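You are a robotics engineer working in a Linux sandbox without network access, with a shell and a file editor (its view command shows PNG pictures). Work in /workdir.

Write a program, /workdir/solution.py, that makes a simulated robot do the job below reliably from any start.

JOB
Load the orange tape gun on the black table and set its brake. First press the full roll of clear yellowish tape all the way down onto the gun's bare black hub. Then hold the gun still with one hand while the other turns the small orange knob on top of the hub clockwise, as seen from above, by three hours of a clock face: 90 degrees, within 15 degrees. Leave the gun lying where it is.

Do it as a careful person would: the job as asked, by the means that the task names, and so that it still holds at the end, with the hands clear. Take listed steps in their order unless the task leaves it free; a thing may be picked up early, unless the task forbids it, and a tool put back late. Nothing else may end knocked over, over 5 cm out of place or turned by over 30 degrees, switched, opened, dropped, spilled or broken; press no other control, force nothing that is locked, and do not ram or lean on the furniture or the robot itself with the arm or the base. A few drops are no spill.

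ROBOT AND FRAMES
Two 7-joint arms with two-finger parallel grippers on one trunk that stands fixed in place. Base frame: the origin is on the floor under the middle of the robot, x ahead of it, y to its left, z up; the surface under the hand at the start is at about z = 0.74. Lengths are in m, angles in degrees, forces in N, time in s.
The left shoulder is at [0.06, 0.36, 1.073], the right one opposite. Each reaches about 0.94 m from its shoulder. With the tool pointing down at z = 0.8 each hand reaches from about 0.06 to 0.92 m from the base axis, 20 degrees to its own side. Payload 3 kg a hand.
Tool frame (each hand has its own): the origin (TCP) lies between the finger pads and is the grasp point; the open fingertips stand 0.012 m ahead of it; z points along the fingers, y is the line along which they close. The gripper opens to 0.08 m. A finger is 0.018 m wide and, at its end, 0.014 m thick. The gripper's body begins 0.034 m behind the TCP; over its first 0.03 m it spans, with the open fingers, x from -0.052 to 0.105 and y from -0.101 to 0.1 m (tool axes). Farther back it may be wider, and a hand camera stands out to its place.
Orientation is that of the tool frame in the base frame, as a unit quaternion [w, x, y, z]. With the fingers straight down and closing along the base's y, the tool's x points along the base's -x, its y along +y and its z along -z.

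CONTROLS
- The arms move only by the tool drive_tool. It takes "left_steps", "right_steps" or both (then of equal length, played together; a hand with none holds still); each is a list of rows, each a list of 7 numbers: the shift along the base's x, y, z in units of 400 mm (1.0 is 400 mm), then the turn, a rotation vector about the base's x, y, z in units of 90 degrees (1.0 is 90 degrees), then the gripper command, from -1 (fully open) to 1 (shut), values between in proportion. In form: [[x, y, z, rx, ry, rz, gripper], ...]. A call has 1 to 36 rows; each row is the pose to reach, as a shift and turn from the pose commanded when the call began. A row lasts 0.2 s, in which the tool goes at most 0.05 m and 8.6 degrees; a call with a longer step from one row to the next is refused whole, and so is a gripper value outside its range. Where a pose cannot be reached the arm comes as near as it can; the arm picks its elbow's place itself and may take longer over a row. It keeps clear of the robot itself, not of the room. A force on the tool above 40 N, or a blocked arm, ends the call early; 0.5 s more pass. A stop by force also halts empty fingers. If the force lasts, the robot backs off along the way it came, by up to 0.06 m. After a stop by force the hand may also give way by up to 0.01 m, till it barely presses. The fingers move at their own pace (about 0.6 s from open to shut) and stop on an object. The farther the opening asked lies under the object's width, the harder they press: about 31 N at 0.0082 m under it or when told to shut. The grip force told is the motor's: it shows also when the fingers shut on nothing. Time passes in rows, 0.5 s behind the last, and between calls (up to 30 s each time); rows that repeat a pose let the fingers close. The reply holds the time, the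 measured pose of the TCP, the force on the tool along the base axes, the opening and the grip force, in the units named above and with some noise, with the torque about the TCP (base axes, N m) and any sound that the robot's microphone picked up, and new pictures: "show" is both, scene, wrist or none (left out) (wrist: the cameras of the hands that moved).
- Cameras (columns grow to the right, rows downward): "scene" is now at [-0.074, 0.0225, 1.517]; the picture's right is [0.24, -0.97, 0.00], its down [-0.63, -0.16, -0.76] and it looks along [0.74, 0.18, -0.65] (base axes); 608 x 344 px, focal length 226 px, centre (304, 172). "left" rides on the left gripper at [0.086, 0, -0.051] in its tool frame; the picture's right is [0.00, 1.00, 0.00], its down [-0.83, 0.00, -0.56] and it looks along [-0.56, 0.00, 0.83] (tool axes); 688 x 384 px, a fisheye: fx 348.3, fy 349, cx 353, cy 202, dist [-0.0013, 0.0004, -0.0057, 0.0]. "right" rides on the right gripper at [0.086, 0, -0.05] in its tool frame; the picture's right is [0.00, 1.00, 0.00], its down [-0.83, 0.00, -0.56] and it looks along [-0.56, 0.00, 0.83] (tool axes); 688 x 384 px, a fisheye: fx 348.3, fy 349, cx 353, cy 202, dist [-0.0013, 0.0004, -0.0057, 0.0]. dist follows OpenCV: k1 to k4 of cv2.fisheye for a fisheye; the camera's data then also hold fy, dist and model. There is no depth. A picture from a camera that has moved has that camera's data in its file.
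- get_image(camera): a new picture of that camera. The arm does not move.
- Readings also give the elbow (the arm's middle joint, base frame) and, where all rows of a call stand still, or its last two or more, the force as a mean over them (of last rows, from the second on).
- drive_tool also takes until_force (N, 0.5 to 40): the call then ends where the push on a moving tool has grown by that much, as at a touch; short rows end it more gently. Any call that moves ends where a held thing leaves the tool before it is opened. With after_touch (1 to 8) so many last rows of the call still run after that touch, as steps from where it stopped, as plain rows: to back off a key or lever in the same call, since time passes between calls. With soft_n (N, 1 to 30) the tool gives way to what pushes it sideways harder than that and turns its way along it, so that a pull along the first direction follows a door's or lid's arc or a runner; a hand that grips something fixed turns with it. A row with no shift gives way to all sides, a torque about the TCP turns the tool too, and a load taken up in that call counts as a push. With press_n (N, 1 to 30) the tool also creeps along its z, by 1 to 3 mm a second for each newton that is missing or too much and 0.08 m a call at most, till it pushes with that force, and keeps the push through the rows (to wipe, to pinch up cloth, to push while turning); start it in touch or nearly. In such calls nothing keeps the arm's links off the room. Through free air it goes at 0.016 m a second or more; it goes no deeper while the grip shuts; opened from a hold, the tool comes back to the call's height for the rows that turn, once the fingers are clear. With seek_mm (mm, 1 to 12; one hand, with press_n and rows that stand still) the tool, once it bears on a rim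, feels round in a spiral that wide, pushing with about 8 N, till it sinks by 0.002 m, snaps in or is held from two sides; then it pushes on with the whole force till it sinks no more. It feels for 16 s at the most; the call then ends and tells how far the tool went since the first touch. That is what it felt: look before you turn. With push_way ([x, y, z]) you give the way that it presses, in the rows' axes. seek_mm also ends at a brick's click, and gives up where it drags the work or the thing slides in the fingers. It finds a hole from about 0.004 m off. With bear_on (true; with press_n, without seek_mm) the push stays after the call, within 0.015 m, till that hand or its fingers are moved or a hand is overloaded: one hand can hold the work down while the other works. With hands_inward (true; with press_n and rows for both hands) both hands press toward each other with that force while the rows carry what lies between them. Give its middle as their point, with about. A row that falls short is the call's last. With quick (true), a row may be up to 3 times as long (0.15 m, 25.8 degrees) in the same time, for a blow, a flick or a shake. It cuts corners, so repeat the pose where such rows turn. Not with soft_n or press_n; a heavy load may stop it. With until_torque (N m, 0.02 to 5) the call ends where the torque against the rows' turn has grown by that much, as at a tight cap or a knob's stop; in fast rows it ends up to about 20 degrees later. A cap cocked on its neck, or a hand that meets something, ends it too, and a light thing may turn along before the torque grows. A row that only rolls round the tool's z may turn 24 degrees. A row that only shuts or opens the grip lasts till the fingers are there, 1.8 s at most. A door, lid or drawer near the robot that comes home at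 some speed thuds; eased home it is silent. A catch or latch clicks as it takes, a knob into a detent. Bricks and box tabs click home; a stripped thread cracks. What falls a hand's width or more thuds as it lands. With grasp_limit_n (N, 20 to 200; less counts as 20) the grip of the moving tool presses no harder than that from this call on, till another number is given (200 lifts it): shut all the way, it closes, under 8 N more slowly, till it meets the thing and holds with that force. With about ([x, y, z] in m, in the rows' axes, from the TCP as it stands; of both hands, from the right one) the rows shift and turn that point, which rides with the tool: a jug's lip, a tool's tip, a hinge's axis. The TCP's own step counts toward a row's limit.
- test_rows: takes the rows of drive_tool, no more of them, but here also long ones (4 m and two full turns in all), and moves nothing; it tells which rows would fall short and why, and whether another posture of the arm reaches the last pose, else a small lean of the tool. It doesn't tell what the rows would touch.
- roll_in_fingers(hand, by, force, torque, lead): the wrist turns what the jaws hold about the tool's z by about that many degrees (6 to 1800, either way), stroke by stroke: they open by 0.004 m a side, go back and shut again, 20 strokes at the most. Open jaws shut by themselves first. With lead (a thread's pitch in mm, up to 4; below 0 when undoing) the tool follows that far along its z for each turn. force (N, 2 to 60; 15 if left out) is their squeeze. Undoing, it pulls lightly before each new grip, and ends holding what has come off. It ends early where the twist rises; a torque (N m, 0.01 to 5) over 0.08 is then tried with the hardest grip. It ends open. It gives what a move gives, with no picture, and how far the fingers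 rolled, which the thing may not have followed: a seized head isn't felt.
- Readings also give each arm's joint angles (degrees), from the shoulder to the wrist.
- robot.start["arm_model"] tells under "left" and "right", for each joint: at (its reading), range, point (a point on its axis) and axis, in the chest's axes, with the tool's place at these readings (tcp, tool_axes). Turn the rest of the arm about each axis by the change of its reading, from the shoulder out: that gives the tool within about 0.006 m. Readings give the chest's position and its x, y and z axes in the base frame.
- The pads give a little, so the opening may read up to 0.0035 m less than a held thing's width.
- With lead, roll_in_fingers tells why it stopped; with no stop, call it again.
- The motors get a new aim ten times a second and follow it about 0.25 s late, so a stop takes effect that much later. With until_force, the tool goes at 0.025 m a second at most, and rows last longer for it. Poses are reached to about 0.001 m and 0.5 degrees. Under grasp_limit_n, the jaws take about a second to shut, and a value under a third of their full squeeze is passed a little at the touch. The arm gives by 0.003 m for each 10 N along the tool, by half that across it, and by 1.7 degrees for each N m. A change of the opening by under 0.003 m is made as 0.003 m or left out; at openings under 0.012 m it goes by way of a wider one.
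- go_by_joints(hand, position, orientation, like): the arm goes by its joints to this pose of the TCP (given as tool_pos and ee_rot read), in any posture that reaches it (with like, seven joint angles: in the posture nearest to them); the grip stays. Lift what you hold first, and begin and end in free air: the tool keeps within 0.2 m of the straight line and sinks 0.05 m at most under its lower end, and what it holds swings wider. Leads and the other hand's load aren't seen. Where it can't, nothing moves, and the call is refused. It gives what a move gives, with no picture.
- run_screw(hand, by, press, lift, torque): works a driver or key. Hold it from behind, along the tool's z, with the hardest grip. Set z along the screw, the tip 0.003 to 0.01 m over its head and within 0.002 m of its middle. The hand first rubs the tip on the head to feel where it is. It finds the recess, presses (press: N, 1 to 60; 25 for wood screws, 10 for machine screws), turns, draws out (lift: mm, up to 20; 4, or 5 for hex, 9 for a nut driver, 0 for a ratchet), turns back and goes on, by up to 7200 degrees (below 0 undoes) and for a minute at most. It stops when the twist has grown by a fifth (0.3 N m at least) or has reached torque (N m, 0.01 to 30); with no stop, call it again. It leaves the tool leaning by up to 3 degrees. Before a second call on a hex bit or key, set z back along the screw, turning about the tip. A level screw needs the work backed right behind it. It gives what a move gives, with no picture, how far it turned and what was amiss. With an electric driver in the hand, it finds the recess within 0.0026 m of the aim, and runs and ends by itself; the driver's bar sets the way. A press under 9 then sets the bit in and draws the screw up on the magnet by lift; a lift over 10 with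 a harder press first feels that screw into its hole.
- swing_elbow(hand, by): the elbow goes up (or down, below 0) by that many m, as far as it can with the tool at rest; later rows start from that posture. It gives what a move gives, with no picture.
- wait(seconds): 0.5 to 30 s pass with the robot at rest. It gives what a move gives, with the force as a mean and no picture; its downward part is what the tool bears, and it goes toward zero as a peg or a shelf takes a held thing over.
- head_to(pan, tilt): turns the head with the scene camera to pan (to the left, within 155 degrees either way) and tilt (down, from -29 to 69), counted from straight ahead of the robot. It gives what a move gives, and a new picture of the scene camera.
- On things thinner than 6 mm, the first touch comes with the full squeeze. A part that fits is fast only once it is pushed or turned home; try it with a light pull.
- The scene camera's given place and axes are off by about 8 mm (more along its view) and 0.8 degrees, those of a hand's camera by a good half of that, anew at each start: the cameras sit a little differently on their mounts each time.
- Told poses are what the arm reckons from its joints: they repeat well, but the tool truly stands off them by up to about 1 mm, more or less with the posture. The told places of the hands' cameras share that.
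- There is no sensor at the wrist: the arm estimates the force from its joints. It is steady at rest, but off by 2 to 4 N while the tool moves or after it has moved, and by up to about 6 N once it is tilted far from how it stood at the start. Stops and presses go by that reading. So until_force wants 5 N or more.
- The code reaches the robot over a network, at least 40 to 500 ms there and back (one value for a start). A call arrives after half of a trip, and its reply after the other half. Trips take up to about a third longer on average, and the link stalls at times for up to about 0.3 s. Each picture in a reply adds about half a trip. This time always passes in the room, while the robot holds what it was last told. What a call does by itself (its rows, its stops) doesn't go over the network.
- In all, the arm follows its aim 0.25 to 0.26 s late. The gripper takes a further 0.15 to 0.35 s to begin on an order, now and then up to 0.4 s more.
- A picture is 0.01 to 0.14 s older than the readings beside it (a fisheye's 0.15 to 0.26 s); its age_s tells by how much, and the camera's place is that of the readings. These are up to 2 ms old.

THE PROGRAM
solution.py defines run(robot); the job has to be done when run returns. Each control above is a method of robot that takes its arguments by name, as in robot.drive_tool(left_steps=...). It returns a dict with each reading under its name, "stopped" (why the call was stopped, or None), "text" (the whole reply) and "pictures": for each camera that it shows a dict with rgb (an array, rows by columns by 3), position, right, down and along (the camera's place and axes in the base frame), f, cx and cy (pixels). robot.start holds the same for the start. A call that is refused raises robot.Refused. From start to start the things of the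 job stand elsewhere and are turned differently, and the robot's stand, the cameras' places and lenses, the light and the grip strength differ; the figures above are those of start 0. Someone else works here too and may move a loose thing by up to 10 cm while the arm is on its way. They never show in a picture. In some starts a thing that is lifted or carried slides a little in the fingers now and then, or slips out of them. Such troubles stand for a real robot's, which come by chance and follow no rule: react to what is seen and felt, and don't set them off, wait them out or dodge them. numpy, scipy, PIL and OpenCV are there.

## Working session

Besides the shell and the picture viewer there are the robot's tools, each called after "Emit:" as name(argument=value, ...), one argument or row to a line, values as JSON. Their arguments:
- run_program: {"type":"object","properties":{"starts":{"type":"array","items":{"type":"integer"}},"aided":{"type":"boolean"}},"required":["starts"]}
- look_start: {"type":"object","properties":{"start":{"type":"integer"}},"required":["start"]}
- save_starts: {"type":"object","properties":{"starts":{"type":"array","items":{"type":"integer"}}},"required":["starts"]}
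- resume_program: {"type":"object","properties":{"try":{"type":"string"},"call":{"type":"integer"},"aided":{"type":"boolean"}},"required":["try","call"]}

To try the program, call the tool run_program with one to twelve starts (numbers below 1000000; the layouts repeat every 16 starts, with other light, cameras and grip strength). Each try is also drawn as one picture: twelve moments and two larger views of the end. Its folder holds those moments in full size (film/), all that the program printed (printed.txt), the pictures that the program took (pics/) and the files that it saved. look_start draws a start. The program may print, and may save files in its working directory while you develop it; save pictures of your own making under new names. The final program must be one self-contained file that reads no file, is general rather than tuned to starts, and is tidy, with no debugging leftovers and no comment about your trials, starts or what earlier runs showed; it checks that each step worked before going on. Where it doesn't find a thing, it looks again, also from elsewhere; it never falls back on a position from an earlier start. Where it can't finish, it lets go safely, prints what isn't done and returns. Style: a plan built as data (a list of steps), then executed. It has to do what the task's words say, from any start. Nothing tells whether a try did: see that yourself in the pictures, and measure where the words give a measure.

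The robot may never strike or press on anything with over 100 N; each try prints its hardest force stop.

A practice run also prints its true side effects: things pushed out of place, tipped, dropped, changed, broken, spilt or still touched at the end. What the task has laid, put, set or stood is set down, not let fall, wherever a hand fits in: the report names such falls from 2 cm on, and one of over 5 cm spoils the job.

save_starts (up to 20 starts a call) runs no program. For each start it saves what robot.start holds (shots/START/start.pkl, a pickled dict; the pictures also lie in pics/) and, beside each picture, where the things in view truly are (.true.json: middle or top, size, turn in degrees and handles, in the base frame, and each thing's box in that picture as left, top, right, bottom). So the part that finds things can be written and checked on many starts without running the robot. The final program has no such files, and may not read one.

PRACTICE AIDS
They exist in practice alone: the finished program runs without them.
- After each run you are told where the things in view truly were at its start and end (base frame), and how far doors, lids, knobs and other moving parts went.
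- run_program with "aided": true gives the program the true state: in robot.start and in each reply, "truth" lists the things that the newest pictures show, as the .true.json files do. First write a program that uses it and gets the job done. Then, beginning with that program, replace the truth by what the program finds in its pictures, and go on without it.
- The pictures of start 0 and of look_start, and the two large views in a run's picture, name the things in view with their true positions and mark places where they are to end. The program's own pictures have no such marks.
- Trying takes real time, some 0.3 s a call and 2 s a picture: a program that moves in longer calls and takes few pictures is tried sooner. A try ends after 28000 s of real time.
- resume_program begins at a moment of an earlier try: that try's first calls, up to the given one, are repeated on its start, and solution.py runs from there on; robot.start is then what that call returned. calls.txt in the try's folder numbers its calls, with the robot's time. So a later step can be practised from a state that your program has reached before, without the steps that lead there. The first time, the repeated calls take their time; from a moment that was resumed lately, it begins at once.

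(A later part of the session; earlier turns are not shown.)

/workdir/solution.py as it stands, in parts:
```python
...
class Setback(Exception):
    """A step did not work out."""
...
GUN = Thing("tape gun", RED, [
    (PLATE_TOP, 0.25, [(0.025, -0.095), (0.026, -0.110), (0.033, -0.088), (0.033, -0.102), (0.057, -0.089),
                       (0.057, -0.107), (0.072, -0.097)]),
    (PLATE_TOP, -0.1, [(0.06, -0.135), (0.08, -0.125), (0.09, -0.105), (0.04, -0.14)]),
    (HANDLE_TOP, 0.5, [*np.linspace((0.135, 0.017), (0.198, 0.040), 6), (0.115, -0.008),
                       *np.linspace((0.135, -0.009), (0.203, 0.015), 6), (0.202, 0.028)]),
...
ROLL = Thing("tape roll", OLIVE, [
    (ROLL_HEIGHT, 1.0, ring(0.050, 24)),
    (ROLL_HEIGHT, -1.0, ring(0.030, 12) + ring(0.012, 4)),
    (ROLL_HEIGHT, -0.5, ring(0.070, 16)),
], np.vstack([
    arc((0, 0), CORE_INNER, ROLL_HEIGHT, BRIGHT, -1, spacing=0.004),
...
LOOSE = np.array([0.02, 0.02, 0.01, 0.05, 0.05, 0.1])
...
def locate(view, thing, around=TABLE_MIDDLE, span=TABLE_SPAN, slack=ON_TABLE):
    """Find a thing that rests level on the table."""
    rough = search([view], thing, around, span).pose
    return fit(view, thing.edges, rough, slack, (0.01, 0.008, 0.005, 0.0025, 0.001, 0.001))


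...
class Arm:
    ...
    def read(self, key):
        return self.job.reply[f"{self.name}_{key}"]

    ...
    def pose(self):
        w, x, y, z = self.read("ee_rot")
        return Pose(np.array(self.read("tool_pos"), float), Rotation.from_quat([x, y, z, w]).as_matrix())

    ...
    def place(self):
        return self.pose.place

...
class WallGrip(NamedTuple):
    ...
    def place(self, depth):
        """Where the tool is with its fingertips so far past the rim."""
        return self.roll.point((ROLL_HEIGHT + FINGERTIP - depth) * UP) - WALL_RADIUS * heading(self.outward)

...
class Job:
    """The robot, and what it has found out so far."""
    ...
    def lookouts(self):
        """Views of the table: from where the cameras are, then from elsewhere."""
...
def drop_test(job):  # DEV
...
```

```bash
cd /workdir && sed -n 420,850p solution.py
```

```text
    @property
    def place(self):
        return self.pose.place

    def note_angles(self):
        _, closing, pointing = self.pose.axes.T
        self.yaw += wrap(math.degrees(math.atan2(-closing[0], closing[1])) - self.yaw)
        self.tilt = math.degrees(math.atan2(-pointing @ heading(self.yaw), -pointing[2]))

    def bearing(self, point):
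        return math.degrees(math.atan2(point[1] - self.shoulder[1], point[0] - self.shoulder[0]))

    def reach_cost(self, place):
        stretch = apart(place, self.shoulder)
        return stretch + 20 * max(0.0, stretch - REACH)

    @property
    def squeezes(self):
        return self.opening < self.read("width") - 0.005

    def holds(self, width, tolerance=0.004):
        return self.squeezes and abs(self.read("width") - width) < tolerance

    def drive(self, rows, **options):
        command = 1 - 2 * self.opening / FULLY_OPEN
        steps = [[*map(float, row), command] for row in rows]
        self.job.reply = self.job.robot.drive_tool(**{f"{self.name}_steps": steps}, **options)
        self.note_angles()
        if self.job.reply["stopped"] and "as was asked" not in self.job.reply["stopped"]: log("STOP", self.name, self.job.reply["time"], self.place, self.job.reply["stopped"][:90])  # DEV
        return bool(self.job.reply["stopped"])

    def grip(self, opening):
        self.opening = opening
        self.drive([np.zeros(6)] * 3)

    def attempt(self, place=None, yaw=None, tilt=None, opening=None, stride=0.04, turn=7.5, **options):
        """Go straight to a pose; what is left out stays. Returns whether the way was cut short by a stop."""
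        place = self.place if place is None else np.array(place, float)
        angles = np.array([self.yaw if yaw is None else yaw, self.tilt if tilt is None else tilt])
        self.opening = self.opening if opening is None else opening
        for _ in range(4):
            start, first = self.pose, np.array([self.yaw, self.tilt])
            askew = Rotation.from_matrix(start.axes @ tool_axes(*first).T).as_rotvec()
            swing = np.linalg.norm(angles - first) + math.degrees(np.linalg.norm(askew))
            count = math.ceil(max(np.linalg.norm(place - start.place) / stride, swing / turn, 1))
            leg = min(count, 34, int(150 / turn))
            rows = []
            for part in np.arange(1, leg + 1) / count:
                axes = Rotation.from_rotvec(askew * (1 - part)).as_matrix() @ tool_axes(*first + (angles - first) * part)
                rows.append([*(place - start.place) * part / 0.4,
                             *Rotation.from_matrix(axes @ start.axes.T).as_rotvec(degrees=True) / 90])
            if self.drive(rows + [rows[-1]] * 2 * (leg == count), **options):
                return True
            if leg == count:
                break
        return False

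    def move(self, place=None, yaw=None, tilt=None, **options):
        """Go to a pose through free air."""
        place = self.place if place is None else place
        if self.attempt(place, yaw, tilt, **options):
            raise Setback(f"the {self.name} hand was stopped: {self.job.reply['stopped']}")
        if np.linalg.norm(self.place - place) > 0.02:
            raise Setback(f"the {self.name} hand did not reach its place")

    def settle(self, place, yaw=None, tilt=None, **options):
        """Go to a pose, and make up for what the arm fell short."""
        self.move(place, yaw, tilt, **options)
        if np.linalg.norm(self.place - place) > 0.0005:
            self.move(place, yaw, tilt)

    def rise(self, z=CLEAR_Z):
        if self.place[2] < z - 0.005:
            self.attempt(at_height(self.place, z), stride=0.025)

    def park(self):
        """Wait at the side, with the camera on the middle of the table."""
        place = np.multiply(PARK, (1, self.side, 1))
        if np.linalg.norm(self.place - place) > 0.02:
            self.rise()
            self.move(place, math.degrees(math.atan2(TABLE_MIDDLE[1] - place[1], TABLE_MIDDLE[0] - place[0])), -15)

    def look(self, target, yaw, distance):
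        """Aim the camera at a point from that distance, or from as near as the arm gets, and take a picture."""
        place = target - tool_axes(yaw, 0) @ (CAMERA_PLACE + distance * CAMERA_AXIS)
        place = place - max(0.0, apart(place, self.shoulder) - (REACH - 0.05)) * heading(self.bearing(place))
        self.rise()
        self.move(place, yaw, 0, opening=FULLY_OPEN)
        return self.job.view(self.name)


class WallGrip(NamedTuple):
    """A grip on the roll's wall, with one finger in the core."""
    roll: Pose
    outward: float  # the heading from the wall to the roll's middle
    arm: Arm

    @property
    def yaw(self):
        return self.outward - self.arm.side * 90

    @property
    def tilt(self):
        axis = self.roll.axes[:, 2]
        return np.clip(math.degrees(math.atan2(axis @ heading(self.yaw), axis[2])), -40, 40)

    def place(self, depth):
        """Where the tool is with its fingertips so far past the rim."""
        return self.roll.point((ROLL_HEIGHT + FINGERTIP - depth) * UP) - WALL_RADIUS * heading(self.outward)

    def cost(self, gun):
        """Low for a grip on the near side, within reach, clear of the gun and square to the wall."""
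        tool = Pose(self.place(GRIP_DEPTH), tool_axes(self.yaw, self.tilt))
        room = min(apart(tool.point((x, y, 0)), gun.point((u, v, 0))) - own - theirs
                   for x, y, own in HAND_DISCS for u, v, theirs in GUN_DISCS)
        cramped = max(0.0, 0.005 - room) * (tool.place[2] < TABLE_Z + PLATE_TOP)
        swing = abs(self.outward - self.arm.bearing(self.roll.place))
        crooked = max(0.0, abs(self.roll.axes[:, 2] @ tool.axes[:, 1]) - 0.05)
        return self.arm.reach_cost(tool.place) + swing / 2000 + 5 * cramped + 5 * crooked


def best_grip(arms, roll, gun):
    """The grip that gives the least trouble, both at the roll and at the hub."""
    grips = [WallGrip(roll, arm.bearing(roll.place) + swing, arm) for arm in arms for swing in range(-90, 91, 10)]
    hub = gun.point((-WALL_RADIUS, 0, 0))
    return min(grips, key=lambda grip: (max(grip.cost(gun), grip.arm.reach_cost(hub)), grip.cost(gun)))


# ---------------------------------------------------------------- what is known

class Job:
    """The robot, and what it has found out so far."""

    def __init__(self, robot):
        self.robot, self.reply = robot, robot.start
        self.arms = self.left, self.right = Arm(self, "left"), Arm(self, "right")
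        self.mounts = {name: np.zeros(6) for name in ("left", "right", "scene")}
        self.gun = self.roll = None  # poses; the roll's is None while it has to be looked for
        self.carrier = None  # the arm that takes the roll
        self.held = None  # the roll's pose in the carrier's tool frame
        self.pressed_z = None  # the left tool's height with its fingertips on the seated roll
        self.turned = 0.0  # how far the knob has gone

    def other(self, arm):
        return self.right if arm is self.left else self.left

    def take_nearest(self, place):
        """The arm that is nearest to a place, with the other one out of its way."""
        arm = min(self.arms, key=lambda arm: arm.reach_cost(place))
        self.other(arm).park()
        return arm

    def clearing(self, arm, z):
        """A place over free table beside the gun, on that arm's side."""
        return at_height(self.gun.place + (-0.1, arm.side * 0.27, 0), z)

    def view(self, name):
        return View(name, self.robot.get_image(camera=name)["pictures"][name], self.mounts[name])

    def lookouts(self):
        """Views of the table: from where the cameras are, then from elsewhere."""
        if self.reply is self.robot.start and self.reply["pictures"]:
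            yield [View(name, picture, self.mounts[name]) for name, picture in self.reply["pictures"].items()]
        yield [self.view(name) for name in self.mounts]
        for arm in self.arms:
            for x, y in LOOKOUTS:
                self.other(arm).park()
                target = np.array([x, arm.side * y, TABLE_Z])
                yield [arm.look(target, arm.bearing(target), 0.5)]
            arm.park()
        for pan in (-25, 25):
            self.robot.head_to(pan=pan, tilt=45)
            yield [self.view("scene")]

    def spot(self, thing):
        """Roughly where the thing is, looking from one place after another."""
        for views in self.lookouts():
            sightings = [locate(view, thing, slack=LOOSE) for view in views]
            best = best_of(*sightings)
            log(f"spot {thing.name}", best.pose.place.round(3), round(best.pose.lean), [round(s.share, 2) for s in sightings])  # DEV
            if best.share > GOOD_SHARE:
                return Pose.on_table(best.pose.place, best.pose.yaw)
        raise Setback(f"the {thing.name} is nowhere to be seen")

    def sight_gun(self, view):
        """Place the gun exactly from a close view. Returns whether that shows it well, and about where it was."""
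        sighting = fit(view, GUN.edges, self.gun, ON_TABLE, NEARBY)
        if sighting.share < 0.75:
            sighting = best_of(sighting, locate(view, GUN, self.gun.place, 0.2))
        log("gun", view.name, sighting.pose.place.round(4), round(sighting.pose.yaw, 2), round(sighting.share, 2))  # DEV
        if sighting.share < GOOD_SHARE:
            return False
        before, self.gun = self.gun, Pose.on_table(sighting.pose.point(HUB_TOP * UP), sighting.pose.yaw)
        return apart(before.place, self.gun.place) < 0.015

    def view_gun(self, arm, swing=-45):
        middle = self.gun.point(GUN_MIDDLE)
        return arm.look(middle, arm.bearing(middle) + arm.side * swing, 0.24)

    def relocate_gun(self, arm):
        """Look at the gun from one side after another till it is placed exactly. Returns the last view."""
        for swing in (-45, 10, -90, -20, 45):
            view = self.view_gun(arm, swing)
            if self.sight_gun(view):
                return view
        raise Setback("the gun cannot be placed exactly")

    def view_knob(self):
        """From over the knob, with the left hand turned away from the one that holds the gun."""
        yaw = self.gun.yaw + 20
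        place = self.gun.point(0.16 * UP) + 0.06 * heading(yaw)
        self.left.rise(place[2])
        self.left.move(place, yaw, 0, opening=FULLY_OPEN)
        return self.view("left")

    def sight_nut(self):
        view = self.view_knob()
        self.sight_gun(view)
        return nut_phase(view, self.gun)

    def check_held(self):
        """Make sure that the roll is still in the fingers, and see how it sits there. Returns the view."""
        arm = self.carrier
        if not arm.holds(WALL_WIDTH):
            self.held = None
            raise Setback("the roll slipped out of the fingers")
        view = self.view(arm.name)
        expected = arm.pose.carrying(self.held)
        for slide in np.arange(0, GRIP_DEPTH, 0.007):
            sighting = fit(view, ROLL.edges, Pose(expected.place - slide * UP, expected.axes), LOOSE)
            if sighting.share > 0.7:
                log("held", self.held.place.round(4), sighting.pose.seen_from(arm.pose).place.round(4), round(sighting.pose.lean, 1), round(sighting.share, 2))  # DEV
                self.held = sighting.pose.seen_from(arm.pose)
                break
        return view

    def carry(self, foot, yaw, **options):
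        """Bring the roll, if it is still held, upright to where the middle of its underside is at the foot."""
        if self.carrier.holds(WALL_WIDTH):
            axis = self.held.axes[:, 2]
            tilt = math.degrees(math.atan2(axis[0], -axis[2]))
            self.carrier.attempt(foot - tool_axes(yaw, tilt) @ self.held.place, yaw, tilt, **options)

    def release_roll(self):
        self.held = None
        self.carrier.grip(WALL_WIDTH + 0.008)
        self.carrier.rise()


def roll_is_lost(job):
    return job.roll is None


def roll_is_on_its_side(job):
    return job.roll.lean > 70


def roll_is_off_hub(job):
    if roll_is_lost(job):
        return True
    return apart(job.roll.place, job.gun.place) > 0.012 or job.roll.place[2] > TABLE_Z + HUB_TOP or job.roll.lean > 35


def roll_is_askew(job):
    return job.roll.lean > 6


# ---------------------------------------------------------------- the steps

def survey(job):
    """Look at the gun from three sides with each hand: that places the gun, and the cameras on their mounts."""
    gun = job.spot(GUN)
    job.roll = job.spot(ROLL)
    carrier = best_grip(job.arms, job.roll, gun).arm
    sightings = []
    for arm in (job.other(carrier), carrier):
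        job.other(arm).park()
        wanted = len(sightings) + 3
        for swing, distance in SURVEY_VIEWS:
            middle = gun.point(GUN_MIDDLE)
            view = arm.look(middle, arm.bearing(middle) + arm.side * swing, distance)
            sighting = locate(view, GUN, gun.place, 0.13, LOOSE)
            log("survey", arm.name, swing, sighting.pose.place.round(4), round(sighting.share, 2))  # DEV
            if sighting.share > GOOD_SHARE:
                gun = Pose.on_table(sighting.pose.place, sighting.pose.yaw)
                sightings.append((view, sighting.pose))
            if len(sightings) == wanted:
                break
    if any(sum(view.name == name for view, _ in sightings) < 2 for name in SIDES):
        raise Setback("too few good views of the gun")
    mounts, gun, disagreement = calibrate(sightings, gun)
    log("surveyed", len(sightings), gun.place.round(4), round(gun.yaw, 2), round(disagreement, 4))  # DEV
    if disagreement > 0.003:
        raise Setback("the views of the gun do not agree")
    job.mounts.update(mounts)
    job.gun = gun


def find_roll_again(job):
    """Find the roll however it has come to rest, and see whether the gun has shifted meanwhile."""
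    for arm in job.arms:
        arm.park()
    for views in job.lookouts():
        lump, share = search(views, LUMP, TABLE_MIDDLE, TABLE_SPAN, ROLL_RADIUS)
        log("lump", lump.place.round(3), round(share, 2))  # DEV
        if share < 0.15:
            continue
        arm = job.take_nearest(lump.place)
        for swing in (-45, 45, 0):
            view = arm.look(lump.place, arm.bearing(lump.place) + arm.side * swing, 0.3)
            roll, share = locate_resting_roll(view, lump.place)
            log("resting", roll.point(0.036 * UP).round(4), round(roll.lean, 1), round(roll.lean_way), round(share, 2))  # DEV
            if share > 0.72:
                job.roll = roll
                job.sight_gun(job.view_gun(job.take_nearest(job.gun.place)))
                return
    raise Setback("the roll is nowhere to be seen")


def stand_roll_up(job):
    """Take a roll that lies on its side by its two faces, lay it down clear of the gun and tip it onto one."""
    roll, job.roll = job.roll, None
    top = roll.point(ROLL_HEIGHT / 2 * UP) + (ROLL_RADIUS - FINGERTIP) * UP
    arm = job.carrier = job.take_nearest(top)
    easy_yaw = arm.bearing(top) - arm.side * 30
    arm.move(top + 0.07 * UP, easy_yaw + wrap(roll.lean_way + 90 - easy_yaw, 180), 0, opening=FULLY_OPEN)
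    arm.settle(top + 0.035 * UP)
    arm.move(top, until_force=6)
    arm.grip(0)
    log("faces", top.round(4), arm.read("width"))  # DEV
    if not arm.holds(ROLL_HEIGHT):
        raise Setback("the fingers did not close on the roll's faces")
    job.held = roll.seen_from(arm.pose)
    arm.move(top + CARRY_HEIGHT * UP, stride=0.025)
    place = job.clearing(arm, TABLE_Z + 2 * ROLL_RADIUS - FINGERTIP)
    arm.move(place + CARRY_HEIGHT * UP, -arm.side * 90, stride=0.03)
    arm.attempt(place - 0.005 * UP, until_force=6)
    job.held = None
    arm.grip(FULLY_OPEN)
    pivot = at_height(place, TABLE_Z) + (ROLL_HEIGHT / 2, 0, 0)
    for angle in (0, 20, 40):
        push = Rotation.from_euler("y", angle, degrees=True).apply((-ROLL_HEIGHT, 0, ROLL_RADIUS + WALL_RADIUS))
        arm.move(pivot + push + (FULLY_OPEN / 2, 0, FINGERTIP), stride=0.01)
    find_roll_again(job)
    if roll_is_on_its_side(job):
        raise Setback("the roll still lies on its side")


def pick_roll(job):
    """Take the roll by its wall, looking again on the way in."""
    roll, job.roll = job.roll, None
    for _ in range(4):
        grip = best_grip(job.arms, roll, job.gun)
        arm = job.carrier = grip.arm
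        job.other(arm).park()
        arm.rise()
        arm.move(grip.place(-0.085), grip.yaw, grip.tilt, opening=0.055)
        roll = confirm_roll(job.view(arm.name), roll)
        log("roll", arm.name, roll.place.round(4), round(roll.lean, 1), round(grip.outward - arm.bearing(grip.roll.place)), round(grip.tilt), round(grip.cost(job.gun), 2))  # DEV
        if apart(roll.place, grip.roll.place) < 0.02 and np.linalg.norm(roll.axes[:, 2] - grip.roll.axes[:, 2]) < 0.1:
            break
    else:
        raise Setback("the roll does not stay in one place")
    grip = grip._replace(roll=roll)
    arm.move(grip.place(-0.012), grip.yaw, grip.tilt, stride=0.025)
    arm.move(grip.place(GRIP_DEPTH), until_force=8)
    sighting = fit(job.view(arm.name), ROLL.edges, roll, ON_TABLE, NEARBY)
    log("roll low", sighting.pose.place.round(4), round(sighting.share, 2), arm.place)  # DEV
    if sighting.share < 0.4 or apart(sighting.pose.place, roll.place) > 0.005:
        raise Setback("the roll's wall is not between the fingers")
    arm.grip(0)
    if not arm.holds(WALL_WIDTH):
        raise Setback("the fingers did not close on the roll's wall")
    job.held = roll.seen_from(arm.pose)


def mount_roll(job):
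    """Carry the roll over the hub and lower it on as far as the finger in its core can go."""
    arm, helper = job.carrier, job.other(job.carrier)
    roll = arm.pose.carrying(job.held)
    way = roll.axes[:, 2] + UP
    lift = TABLE_Z + CARRY_HEIGHT - roll.place[2] + ROLL_RADIUS * math.sin(math.radians(roll.lean))
    arm.attempt(arm.place + lift * way / way[2], stride=0.025)
    for _ in range(4):
        yaw = job.gun.yaw + 8 - arm.side * 90
        job.carry(job.gun.point(CARRY_HEIGHT * UP), yaw, stride=0.03)
        handle = fit(job.check_held(), HANDLE_EDGES, job.gun, ON_TABLE, NEARBY)
        shift = apart(handle.pose.point(GUN_MARKS[-1]), job.gun.point(GUN_MARKS[-1]))
        log("handle", arm.name, (job.gun.local(handle.pose.point(GUN_MARKS[2])) - GUN_MARKS[2]).round(4), round(handle.share, 2))  # DEV
        if handle.share > GOOD_SHARE and shift < 0.005:
            drop_test(job)  # DEV
            job.carry(job.gun.point((HUB_TOP + 0.012) * UP), yaw, until_force=10)
            job.carry(job.gun.point((HUB_TOP + 0.003 + FINGERTIP - job.held.place[2]) * UP), yaw, until_force=15)
            foot = job.gun.local(arm.pose.point(job.held.place))
            log("lowered", foot.round(4), arm.place, arm.read("wrist_force"), arm.read("width"))  # DEV
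            if foot[2] < HUB_TOP - 0.006 or not arm.holds(WALL_WIDTH):
                job.release_roll()
                return
            job.carry(job.gun.point(CARRY_HEIGHT * UP), yaw, stride=0.02)
        job.carry(job.clearing(arm, TABLE_Z + CARRY_HEIGHT), yaw, stride=0.03)
        job.relocate_gun(helper)
        helper.park()
    raise Setback("the roll does not go onto the hub")


def inspect_hub(job):
    """See that the roll is on the hub, and how it sits there."""
    job.right.park()
    job.roll = None
    roll, share = locate_resting_roll(job.relocate_gun(job.left), job.gun.place)
    log("on hub", roll.place.round(4), round(roll.lean, 1), round(share, 2))  # DEV
    job.roll = roll if share > GOOD_SHARE else None
    if roll_is_off_hub(job):
        raise Setback("the roll is not on the hub")


def level_roll(job):
    """Ease a roll that is caught askew upright, with the shut fingertips on the high side of its rim."""
    arm, roll, job.roll = job.left, job.roll, None
    job.right.park()
    uphill = roll.axes[2] * (1, 1, 0) / np.linalg.norm(roll.axes[2, :2])
    rim = roll.point(WALL_RADIUS * uphill + ROLL_HEIGHT * UP)
    foot = at_height(job.gun.place, roll.point(-CORE_INNER * uphill)[2])
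    upright = foot - WALL_RADIUS * heading(roll.lean_way) + ROLL_HEIGHT * UP
    arm.move(rim + (FINGERTIP + 0.03) * UP, job.gun.yaw, 0, opening=0)
    if not arm.attempt(rim + FINGERTIP * UP, until_force=15):
        arm.attempt(upright + FINGERTIP * UP, until_force=15)
    log("levelled", rim.round(3), upright.round(3), arm.place, arm.read("wrist_force"))  # DEV
    arm.rise(rim[2] + FINGERTIP + 0.02)
    inspect_hub(job)
    if roll_is_askew(job):
```

```bash
cd /workdir && sed -n 850,1400p solution.py
```

```text
    if roll_is_askew(job):
        raise Setback("the roll still sits askew")


def press_roll(job):
    """Press the roll home with both fingertips, and feel that it stands at its seat."""
    arm, roll, job.roll = job.left, job.roll, None
    job.right.park()
    touch = at_height(job.gun.place, roll.place[2] + ROLL_HEIGHT + FINGERTIP)
    seated = job.gun.point((SEAT + ROLL_HEIGHT + FINGERTIP) * UP)
    arm.move(touch + 0.035 * UP, job.gun.yaw, 0, opening=FULLY_OPEN)
    arm.attempt(touch + 0.008 * UP, until_force=10)
    for force in (22, 28, 34):
        met = arm.attempt(seated - 0.015 * UP, stride=0.003, until_force=force)
        job.pressed_z = arm.place[2]
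        log("pressed", met, arm.place, arm.read("wrist_force"))  # DEV
        if met and abs(job.pressed_z - seated[2]) < 0.003:
            return
        if job.pressed_z < seated[2]:
            break
        arm.rise(job.pressed_z + 0.008)
    raise Setback("the roll is not down on its seat")


def hold_gun(job):
    """Pinch the cheek plate with the right hand, after feeling how high it lies."""
    arm = job.right
    if not job.sight_gun(job.view_knob()):
        job.relocate_gun(job.left)
        job.view_knob()
    yaw = job.gun.yaw + HOLD_YAW
    place = job.gun.point(HOLD_PLACE)
    arm.move(place + 0.07 * UP - 0.06 * heading(yaw), yaw, HOLD_TILT, opening=0.013)
    arm.move(place + 0.012 * UP, stride=0.025)
    if not arm.attempt(place - 0.01 * UP, until_force=6) or abs(arm.place[2] - place[2]) > 0.005:
        raise Setback("the cheek plate was not felt where it was seen")
    place = at_height(place, arm.place[2])
    arm.move(place + 0.008 * UP)
    arm.grip(0.076)
    arm.settle(place - HOLD_DIP * UP, yaw, HOLD_TILT, until_force=10)
    log("pinch", round(place[2], 4), (arm.place - place).round(4))  # DEV
    arm.grip(PLATE_LENGTH - 0.013)
    log("pinched", arm.read("width"), arm.read("grip_force"), arm.read("wrist_force"))  # DEV
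    if not arm.holds(PLATE_LENGTH, 0.0025):
        raise Setback("the fingers did not close on the cheek plate")


def turn_knob(job):
    """Turn the knob clockwise with the left hand, and see by the nut on it how far it has followed."""
    arm = job.left
    nut = job.sight_nut()
    for _ in range(3):
        arm.settle(at_height(job.gun.place, job.pressed_z + 0.035), job.gun.yaw + KNOB_YAW, 0, opening=0.034)
        arm.settle(at_height(job.gun.place, job.pressed_z - 0.002), until_force=8)
        arm.grip(0)
        log("knob", arm.place, arm.read("width"), arm.read("wrist_force"), arm.read("moment"))  # DEV
        if not arm.holds(KNOB_WIDTH, 0.003):
            raise Setback("the fingers did not close on the knob")
        if not job.right.holds(PLATE_LENGTH, 0.0025):
            raise Setback("the gun is no longer held")
        start = arm.yaw
        stopped = arm.attempt(yaw=start - (KNOB_TURN - job.turned), tilt=0, turn=5, until_torque=1.0)
        stroke = start - arm.yaw
        job.turned += stroke
        log("turned", stopped, round(job.turned, 1), arm.read("width"), arm.read("wrist_force"), arm.read("moment"), job.right.read("width"))  # DEV
        arm.grip(0.034)
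        before, nut = nut, job.sight_nut()
        if min(abs(before), abs(nut)) > 0.3:
            # The nut looks the same every 60 degrees, and the knob can only lag behind the fingers.
            job.turned -= (stroke - np.angle(before / nut, deg=True) / 6 + 10) % 60 - 10
        log("nut", round(job.turned, 1), round(abs(before), 2), round(abs(nut), 2))  # DEV
        if abs(job.turned - KNOB_TURN) < 7:
            return
        if stopped:
            raise Setback("the knob is too stiff")
    raise Setback("the knob does not follow the fingers")


def let_go(job):
    """Set down the roll if it is in a hand, open both hands and lift them off."""
    for arm in job.arms:
        if arm is job.carrier and job.held and arm.squeezes:
            if arm.pose.point(job.held.place)[2] > TABLE_Z + NUT_TOP:
                arm.attempt(job.clearing(arm, arm.place[2]), stride=0.03)
            arm.attempt(at_height(arm.place, TABLE_Z + 0.03), until_force=8)
        if arm.squeezes:
            arm.grip(min(FULLY_OPEN, arm.read("width") + 0.014))
        if arm.tilt < -45 and arm.place[2] < CLEAR_Z - 0.01:
            arm.rise(arm.place[2] + 0.02)
            arm.attempt(at_height(arm.place, CLEAR_Z) - 0.06 * heading(arm.yaw), stride=0.025)
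        arm.rise(CLEAR_Z + 0.05)
    job.held = None


def clear_hands(job):
    let_go(job)
    job.right.park()
    job.left.park()


# ---------------------------------------------------------------- the plan

class Step(NamedTuple):
    aim: str
    action: Callable
    tries: int
    retry_from: Callable  # where the plan is taken up again after a setback
    needed: Callable = lambda job: True


PLAN = [
    Step("find the gun and the roll", survey, 3, survey),
    Step("find the roll again", find_roll_again, 2, find_roll_again, roll_is_lost),
    Step("stand the roll up", stand_roll_up, 4, find_roll_again, roll_is_on_its_side),
    Step("pick up the roll", pick_roll, 6, find_roll_again, roll_is_off_hub),
    Step("set the roll on the hub", mount_roll, 6, find_roll_again, roll_is_off_hub),
    Step("see the roll on the hub", inspect_hub, 5, find_roll_again, roll_is_lost),
    Step("ease the roll upright", level_roll, 5, find_roll_again, roll_is_askew),
    Step("press the roll all the way down", press_roll, 3, find_roll_again),
    Step("hold the gun still", hold_gun, 4, hold_gun),
    Step("turn the knob by a quarter turn", turn_knob, 3, hold_gun),
    Step("take the hands away", clear_hands, 2, clear_hands),
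]


def log(*words): open("log.txt", "a").write(" ".join(map(str, words)) + "\n")  # DEV
def drop_test(job):  # DEV
    if "truth" not in job.robot.start or hasattr(job, "dropped"): return  # DEV
    job.dropped = True; arm = job.carrier  # DEV
    rng = np.random.default_rng(int(np.asarray(job.robot.start["pictures"]["scene"]["rgb"]).sum()))  # DEV
    goal = job.gun.point((NUT_TOP + 0.008) * UP); way = heading(rng.uniform(0, 360))  # DEV
    short = rng.uniform(0.018, 0.035); log("DROP", short)  # DEV
    job.carry(goal - short * way / np.linalg.norm(way), job.gun.yaw + 8 - arm.side * 90, stride=0.03)  # DEV
    arm.grip(WALL_WIDTH + 0.006)  # DEV
    job.held = None; raise Setback("test drop")  # DEV
def moved_test(job):  # DEV
    if "truth" not in job.robot.start: return  # DEV
    rng = np.random.default_rng(1 + int(np.asarray(job.robot.start["pictures"]["scene"]["rgb"]).sum()))  # DEV
    job.gun = Pose.on_table(job.gun.place + rng.uniform(0.02, 0.1) * heading(rng.uniform(0, 360)), job.gun.yaw + rng.uniform(-15, 15))  # DEV
    job.roll = Pose.on_table(job.roll.place + rng.uniform(0.04, 0.1) * heading(rng.uniform(0, 360)))  # DEV
    log("MOVED", job.gun.place, job.gun.yaw, job.roll.place)  # DEV
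def run(robot):
    np.set_printoptions(suppress=True, legacy="1.25")  # DEV
    job = Job(robot)
    actions = [step.action for step in PLAN]
    setbacks = [0] * len(PLAN)
    index = 0
    while index < len(PLAN):
        step = PLAN[index]
        try:
            if step.needed(job):
                step.action(job)
            index += 1
        except (Setback, robot.Refused) as trouble:
            print(f"Could not {step.aim}: {trouble}.")
            log("SETBACK", job.reply["time"], trouble)  # DEV
            let_go(job)
            setbacks[index] += 1
            if setbacks[index] == step.tries:
                print("Not done: " + "; ".join(rest.aim for rest in PLAN[index:-1]) + ".")
                return
            index = actions.index(step.retry_from)
    print("The roll is seated and the brake is set.")
```

```bash
cd /workdir && cp solution.py dev/solution_019.py && ls runs | tail -12 && for s in 6 13 14; do echo == $s; cat runs/019_start$s/log.txt | cut -c1-170 | grep -v '^survey '; done
```

```text
018_start1
018_start12
018_start2
018_start3
018_start4
018_start6
019_start1
019_start10
019_start13
019_start14
019_start15
019_start6
== 6
spot tape gun [0.542 0.123 0.741] 0 [0.73, 0.97, 0.99]
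spot tape roll [ 0.54  -0.213  0.735] 2 [1.0, 0.93, 0.28]
surveyed 6 [0.547  0.1231 0.74  ] -0.4 0.0009
roll right [ 0.5361 -0.2132  0.74  ] 0.0 0 0 0.45
roll low [ 0.5357 -0.2135  0.7408] 0.93 [ 0.4898 -0.2279  0.7873]
held [-0.001  -0.0486  0.0474] [-0.0008 -0.046   0.053 ] 0.5 0.96
handle right [-0.0001 -0.0001 -0.    ] 0.97
DROP 0.032392275896732874
SETBACK 46.0 test drop
lump [0.55  0.155 0.798] 0.41
resting [0.5394 0.148  0.8205] 54.1 98 0.95
gun left [0.5433 0.108  0.74  ] 6.79 0.75
confirm [0.543  0.1203 0.7993] 54.2 0.92 0.07
roll left [0.543  0.1203 0.7993] 54.2 30 -40 0.55
roll low [0.5444 0.1191 0.7995] 0.82 [0.4892 0.1548 0.8267]
handle left [0.0047 0.0011 0.0001] 0.78
lowered [ 0.0003 -0.001   0.0856] [0.495  0.0932 0.8744] [0.7, -0.6, -4.9] 0.0207
gun right [0.5416 0.1072 0.7405] 6.99 1.0
held [-0.0103  0.0506  0.0478] [0.0005 0.0486 0.0652] 13.6 0.98
handle left [ 0.0011 -0.0011  0.0001] 0.83
lowered [ 0.     -0.      0.0224] [0.4947 0.0941 0.8275] [2.0, -0.8, -1.7] 0.0207
gun left [0.5413 0.1078 0.7402] 6.51 1.0
on hub [0.5417 0.1087 0.7471] 0.2 0.99
pressed True [0.541  0.1071 0.8306] [-0.5, 1.2, 4.0]
gun left [0.5408 0.1068 0.7405] 6.45 0.98
pinch 0.8389 [-0.0003 -0.0005 -0.004 ]
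pinched 0.0585 31.6 [3.0, 2.0, 0.2]
gun left [0.541  0.1073 0.7406] 6.7 0.9
knob [0.5406 0.1069 0.8293] 0.0221 [1.6, -1.3, -0.1] [-0.19, 0.14, 0.02]
turned False 90.0 0.0221 [0.9, 0.2, -0.7] [0.02, 0.09, -0.08] 0.0585
gun left [0.5412 0.1075 0.7405] 6.45 0.91
nut 90.0 0.42 0.51
== 13
spot tape gun [0.698 0.126 0.739] 0 [0.77, 0.87, 0.97]
spot tape roll [ 0.516 -0.237  0.734] 1 [1.0, 1.0, 1.0]
surveyed 6 [0.6976 0.1214 0.74  ] -0.07 0.001
roll left [ 0.5255 -0.2198  0.74  ] 0.0 0 0 0.7
roll left [ 0.5252 -0.2203  0.74  ] 0.0 0 0 0.7
roll low [ 0.5247 -0.2203  0.7404] 0.88 [ 0.4951 -0.1827  0.787 ]
STOP left 43.3 [ 0.5676 -0.0441  0.9133] stopped in row 6 (left hand): the held thing left the tool; the commanded pose is now the 
SETBACK 43.3 the roll slipped out of the fingers
lump [ 0.61  -0.09   0.798] 0.47
resting [ 0.6173 -0.0825  0.7748] 0.3 121 1.0
gun left [0.6978 0.1223 0.74  ] -0.19 1.0
roll left [ 0.6182 -0.0814  0.74  ] 0.0 0 0 0.66
roll low [ 0.6178 -0.0813  0.7405] 0.89 [ 0.5805 -0.0513  0.7872]
held [0.0002 0.0481 0.0475] [0.0009 0.0478 0.0527] 0.0 0.85
handle left [0.004  0.002  0.0002] 0.97
DROP 0.03103429031337049
SETBACK 76.7 test drop
lump [0.735 0.1   0.798] 0.45
resting [0.7239 0.1213 0.8502] 0.5 171 0.95
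gun left [0.6987 0.1231 0.7398] -0.62 0.51
confirm [0.7242 0.1214 0.8144] 0.2 0.88 0.18
roll left [0.7242 0.1214 0.8144] 0.2 0 0 0.66
roll low [0.724  0.1209 0.8144] 0.86 [0.6793 0.1379 0.8616]
held [0.0002 0.0476 0.0474] [0.0007 0.0482 0.0477] 0.4 0.84
handle left [ 0.0014 -0.0002  0.0002] 1.0
lowered [0.0005 0.0001 0.0394] [0.6507 0.1152 0.8271] [-2.8, -0.1, -2.9] 0.0205
gun left [0.6975 0.1217 0.7401] 0.08 1.0
on hub [0.698  0.1222 0.7463] 0.1 1.0
pressed True [0.6978 0.1217 0.8308] [0.2, 0.0, -1.2]
gun left [0.6979 0.1213 0.74  ] 0.11 0.97
pinch 0.839 [ 0.0011 -0.0001 -0.0039]
pinched 0.0584 25.2 [-3.5, -0.5, -0.2]
gun left [0.6994 0.1211 0.7398] 1.14 0.88
knob [0.6992 0.1209 0.8291] 0.0223 [-1.5, 0.4, -0.2] [-0.04, 0.04, 0.13]
turned False 90.1 0.0223 [-1.0, -0.9, -3.6] [0.08, -0.08, 0.08] 0.0584
gun left [0.7006 0.1217 0.7398] 0.6 0.89
nut 89.0 0.55 0.56
== 14
spot tape gun [0.641 0.019 0.74 ] 1 [0.79, 0.99, 0.99]
spot tape roll [ 0.829 -0.322  0.736] 1 [0.97, 1.0, 0.93]
surveyed 6 [0.6472 0.0218 0.74  ] 0.01 0.0007
roll right [ 0.8329 -0.3198  0.74  ] 0.0 0 0 0.72
roll low [ 0.8327 -0.3194  0.7405] 0.88 [ 0.7853 -0.3221  0.7873]
STOP right 48.4 [ 0.7377 -0.2357  0.9138] stopped in row 4 (right hand): the held thing left the tool; the commanded pose is now the
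SETBACK 48.4 the roll slipped out of the fingers
lump [ 0.805 -0.27   0.798] 0.34
resting [ 0.8068 -0.267   0.7759] 0.3 104 1.0
gun left [0.6474 0.022  0.7402] 0.08 1.0
roll right [ 0.8066 -0.2664  0.74  ] 0.0 0 0 0.7
roll low [ 0.8062 -0.2662  0.7406] 0.94 [ 0.7588 -0.2721  0.7878]
held [ 0.0001 -0.0482  0.0479] [ 0.0002 -0.0475  0.0522] 0.8 0.94
handle right [ 0.0003  0.0001 -0.0002] 0.96
DROP 0.026595214464466832
SETBACK 94.2 test drop
lump [0.655 0.04  0.798] 0.52
resting [0.6525 0.0377 0.8297] 23.4 66 0.94
gun left [0.6463 0.0222 0.7403] -0.39 1.0
levelled [0.641 0.01  0.882] [ 0.627 -0.022  0.854] [ 0.6271 -0.0205  0.8626] [0.5, 0.2, 1.8]
gun left [0.647  0.0257 0.74  ] -2.32 1.0
on hub [0.6474 0.0268 0.7469] 0.2 0.97
pressed True [0.6476 0.0252 0.8306] [-1.6, 2.1, 1.5]
gun left [0.6474 0.0253 0.7402] -2.37 0.99
pinch 0.8389 [ 0.0001 -0.0002 -0.0031]
pinched 0.0581 33.9 [1.3, 2.1, -2.3]
gun left [0.6482 0.0253 0.74  ] -1.89 0.87
knob [0.6488 0.0255 0.8281] 0.0222 [-0.8, -2.0, 1.4] [-0.01, 0.03, -0.04]
turned False 89.8 0.0222 [-1.1, 1.1, 1.8] [0.04, 0.08, 0.0] 0.0581
gun left [0.6493 0.0257 0.7395] -2.39 0.87
nut 89.8 0.57 0.58
```

```bash
cd /workdir && python3 - <<'EOF'
import re
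src = open('dev/solution_019.py').read()
# temporary practice version: walks through every lookout once, and gives up the carry once so that the set-down is tried
src = src.replace("            drop_test(job)  # DEV\n", "            giveup_test(job)  # DEV\n")
src = src.replace('def log(*words)', '''def giveup_test(job):  # DEV
    if "truth" not in job.robot.start or hasattr(job, "dropped"): return  # DEV
    job.dropped = True  # DEV
    raise Setback("test give-up")  # DEV
def sweep_test(job):  # DEV
    for views in job.lookouts():  # DEV
        for thing in (GUN, ROLL):  # DEV
            s = [locate(view, thing, slack=LOOSE) for view in views]  # DEV
            log("sweep", [v.name for v in views], thing.name, [(x.pose.place.round(3), round(x.share, 2)) for x in s])  # DEV
def log(*words)''')
src = src.replace("    job = Job(robot)\n", "    job = Job(robot)\n    sweep_test(job)  # DEV\n")
open('solution.py','w').write(src)
EOF
python3 -c "import solution"; python3 -m pyflakes solution.py 2>&1 | head
```

```text
python3.13: No module named pyflakes
```

Emit:
run_program(
  starts=[2,7,14],
  aided=true,
)

```text
start 2: the program ran to its end; ended at 193 s after 109 calls; force stops 0; side effects: none; picture: runs/020_start2/film.png
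truly, at the start (base frame, m): clear tape roll middle [0.768, -0.159, 0.776], turned -103.0 degrees; orange tape gun hub top [0.597, 0.172, 0.746], turned -90.0 degrees; orange tape gun middle [0.687, 0.134, 0.782], turned -90.0 degrees; orange gun brake knob middle [0.597, 0.172, 0.823], turned to 0.0 degrees (shut 0.0, open 180.0); orange gun hub spring middle [0.615, 0.203, 0.778], slid to -0.0 (shut 0.0, open 0.004); orange gun hub middle [0.597, 0.171, 0.777], turned to -0.0 degrees (shut 0.0, open 360.0); clear tape end middle [0.778, -0.103, 0.776], turned to 0.0 degrees (shut 0.0, open 140.0); orange gun wiper middle [0.596, 0.053, 0.782], turned to 0.0 degrees (shut -20.0, open 50.0); orange gun tape guide middle [0.688, 0.092, 0.786], turned to -0.2 degrees (shut 0.0, open 38.0); orange gun roller middle [0.661, 0.074, 0.782], turned to -0.0 degrees (shut 0.0, open 360.0)
truly, at the end (base frame, m): clear tape roll middle [0.597, 0.17, 0.782], turned -64.0 degrees; orange tape gun middle [0.688, 0.134, 0.782], turned -89.0 degrees; orange gun brake knob middle [0.597, 0.17, 0.823], turned to 89.8 degrees (shut 0.0, open 180.0)
truly, parts that move: orange gun brake knob turns from 0 (shut) to 180 (open) degrees: 0 at the start, 0 to 89.8 on the way, 89.8 at the end; orange gun hub spring slides from 0 (shut) to 4 (open) mm: -0 at the start, -0 to 2.4 on the way, 2.1 at the end; orange gun hub turns from 0 (shut) to 360 (open) degrees: -0 at the start, -0.4 to 0.3 on the way, -0.4 at the end; clear tape end turns from 0 (shut) to 140 (open) degrees: 0 at the start, 0 to 0 on the way, 0 at the end; orange gun wiper turns from -20 (shut) to 50 (open) degrees: 0 at the start, 0 to 0 on the way, 0 at the end; orange gun tape guide turns from 0 (shut)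 to 38 (open) degrees: -0.2 at the start, -0.2 to -0.2 on the way, -0.2 at the end; orange gun roller turns from 0 (shut) to 360 (open) degrees: -0 at the start, -0.1 to -0 on the way, -0.1 at the end; eighth clear tape length turns from 0 (shut) to 140 (open) degrees: 0 at the start, 0 to 0 on the way, 0 at the end
Could not set the roll on the hub: test give-up.
The roll is seated and the brake is set.

start 7: the program ran to its end; ended at 239 s after 126 calls; force stops 0; side effects: none; picture: runs/020_start7/film.png
truly, at the start (base frame, m): clear tape roll middle [0.674, -0.091, 0.776], turned -81.0 degrees; orange tape gun hub top [0.747, 0.122, 0.746], turned -90.0 degrees; orange tape gun middle [0.837, 0.084, 0.782], turned -90.0 degrees; orange gun brake knob middle [0.747, 0.122, 0.823], turned to 0.0 degrees (shut 0.0, open 180.0); clear tape end middle [0.662, -0.035, 0.776], turned to 0.0 degrees (shut 0.0, open 140.0); eighth clear tape length middle [0.684, -0.034, 0.776], turned to 0.0 degrees (shut 0.0, open 140.0); seventh clear tape length middle [0.704, -0.042, 0.776], turned to 0.0 degrees (shut 0.0, open 140.0); orange gun wiper middle [0.746, 0.004, 0.782], turned to 0.0 degrees (shut -20.0, open 50.0); orange gun hub spring middle [0.765, 0.153, 0.778], slid to -0.0 (shut 0.0, open 0.004); orange gun roller middle [0.811, 0.024, 0.782], turned to -0.0 degrees (shut 0.0, open 360.0); orange gun hub middle [0.747, 0.121, 0.777], turned to -0.0 degrees (shut 0.0, open 360.0)
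truly, at the end (base frame, m): clear tape roll middle [0.748, 0.121, 0.782], turned -31.0 degrees; orange tape gun middle [0.838, 0.084, 0.782], turned -89.0 degrees; orange gun brake knob middle [0.748, 0.12, 0.823], turned to 89.5 degrees (shut 0.0, open 180.0)
truly, parts that move: orange gun brake knob turns from 0 (shut) to 180 (open) degrees: 0 at the start, 0 to 89.5 on the way, 89.5 at the end; clear tape end turns from 0 (shut) to 140 (open) degrees: 0 at the start, 0 to 0 on the way, 0 at the end; eighth clear tape length turns from 0 (shut) to 140 (open) degrees: 0 at the start, 0 to 0 on the way, 0 at the end; seventh clear tape length turns from 0 (shut) to 140 (open) degrees: 0 at the start, 0 to 0 on the way, 0 at the end; orange gun wiper turns from -20 (shut) to 50 (open) degrees: 0 at the start, 0 to 0 on the way, 0 at the end; orange gun hub spring slides from 0 (shut) to 4 (open) mm: -0 at the start, -0 to 1.8 on the way, 1.6 at the end; orange gun roller turns from 0 (shut) to 360 (open) degrees: -0 at the start, -0.1 to -0 on the way, -0.1 at the end; orange gun hub turns from 0 (shut) to 360 (open) degrees: -0 at the start, -2.2 to -0 on the way, -2.2 at the end
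Could not set the roll on the hub: the roll slipped out of the fingers.
Could not set the roll on the hub: test give-up.
The roll is seated and the brake is set.

start 14: the program ran to its end; ended at 237 s after 112 calls; force stops 0; side effects: none; picture: runs/020_start14/film.png
truly, at the start (base frame, m): clear tape roll middle [0.833, -0.32, 0.776], turned -133.0 degrees; orange tape gun hub top [0.647, 0.022, 0.746], turned -90.0 degrees; orange tape gun middle [0.737, -0.016, 0.782], turned -90.0 degrees; orange gun brake knob middle [0.647, 0.022, 0.823], turned to 0.0 degrees (shut 0.0, open 180.0); orange gun hub spring middle [0.665, 0.053, 0.778], slid to -0.0 (shut 0.0, open 0.004); orange gun hub middle [0.647, 0.021, 0.777], turned to -0.0 degrees (shut 0.0, open 360.0); orange gun wiper middle [0.646, -0.097, 0.782], turned to 0.0 degrees (shut -20.0, open 50.0); orange gun roller middle [0.711, -0.076, 0.782], turned to -0.0 degrees (shut 0.0, open 360.0); orange gun tape guide middle [0.738, -0.058, 0.786], turned to -0.2 degrees (shut 0.0, open 38.0)
truly, at the end (base frame, m): clear tape roll middle [0.648, 0.021, 0.782], turned -131.0 degrees; orange tape gun middle [0.739, -0.015, 0.782], turned -89.0 degrees; orange gun brake knob middle [0.648, 0.021, 0.823], turned to 89.6 degrees (shut 0.0, open 180.0)
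truly, parts that move: orange gun brake knob turns from 0 (shut) to 180 (open) degrees: 0 at the start, 0 to 89.6 on the way, 89.6 at the end; orange gun hub spring slides from 0 (shut) to 4 (open) mm: -0 at the start, -0 to 1.8 on the way, 1.6 at the end; orange gun hub turns from 0 (shut) to 360 (open) degrees: -0 at the start, -0 to 3.2 on the way, 3.2 at the end; orange gun wiper turns from -20 (shut) to 50 (open) degrees: 0 at the start, 0 to 0 on the way, -0 at the end; orange gun roller turns from 0 (shut) to 360 (open) degrees: -0 at the start, -0.1 to -0 on the way, -0.1 at the end; orange gun tape guide turns from 0 (shut) to 38 (open) degrees: -0.2 at the start, -0.2 to -0.2 on the way, -0.2 at the end; first clear tape length turns from 0 (shut) to 140 (open) degrees: -0 at the start, -0 to -0 on the way, 0 at the end; second clear tape length turns from 0 (shut) to 140 (open) degrees: -0 at the start, -0 to -0 on the way, 0 at the end
Could not set the roll on the hub: test give-up.
The roll is seated and the brake is set.
```

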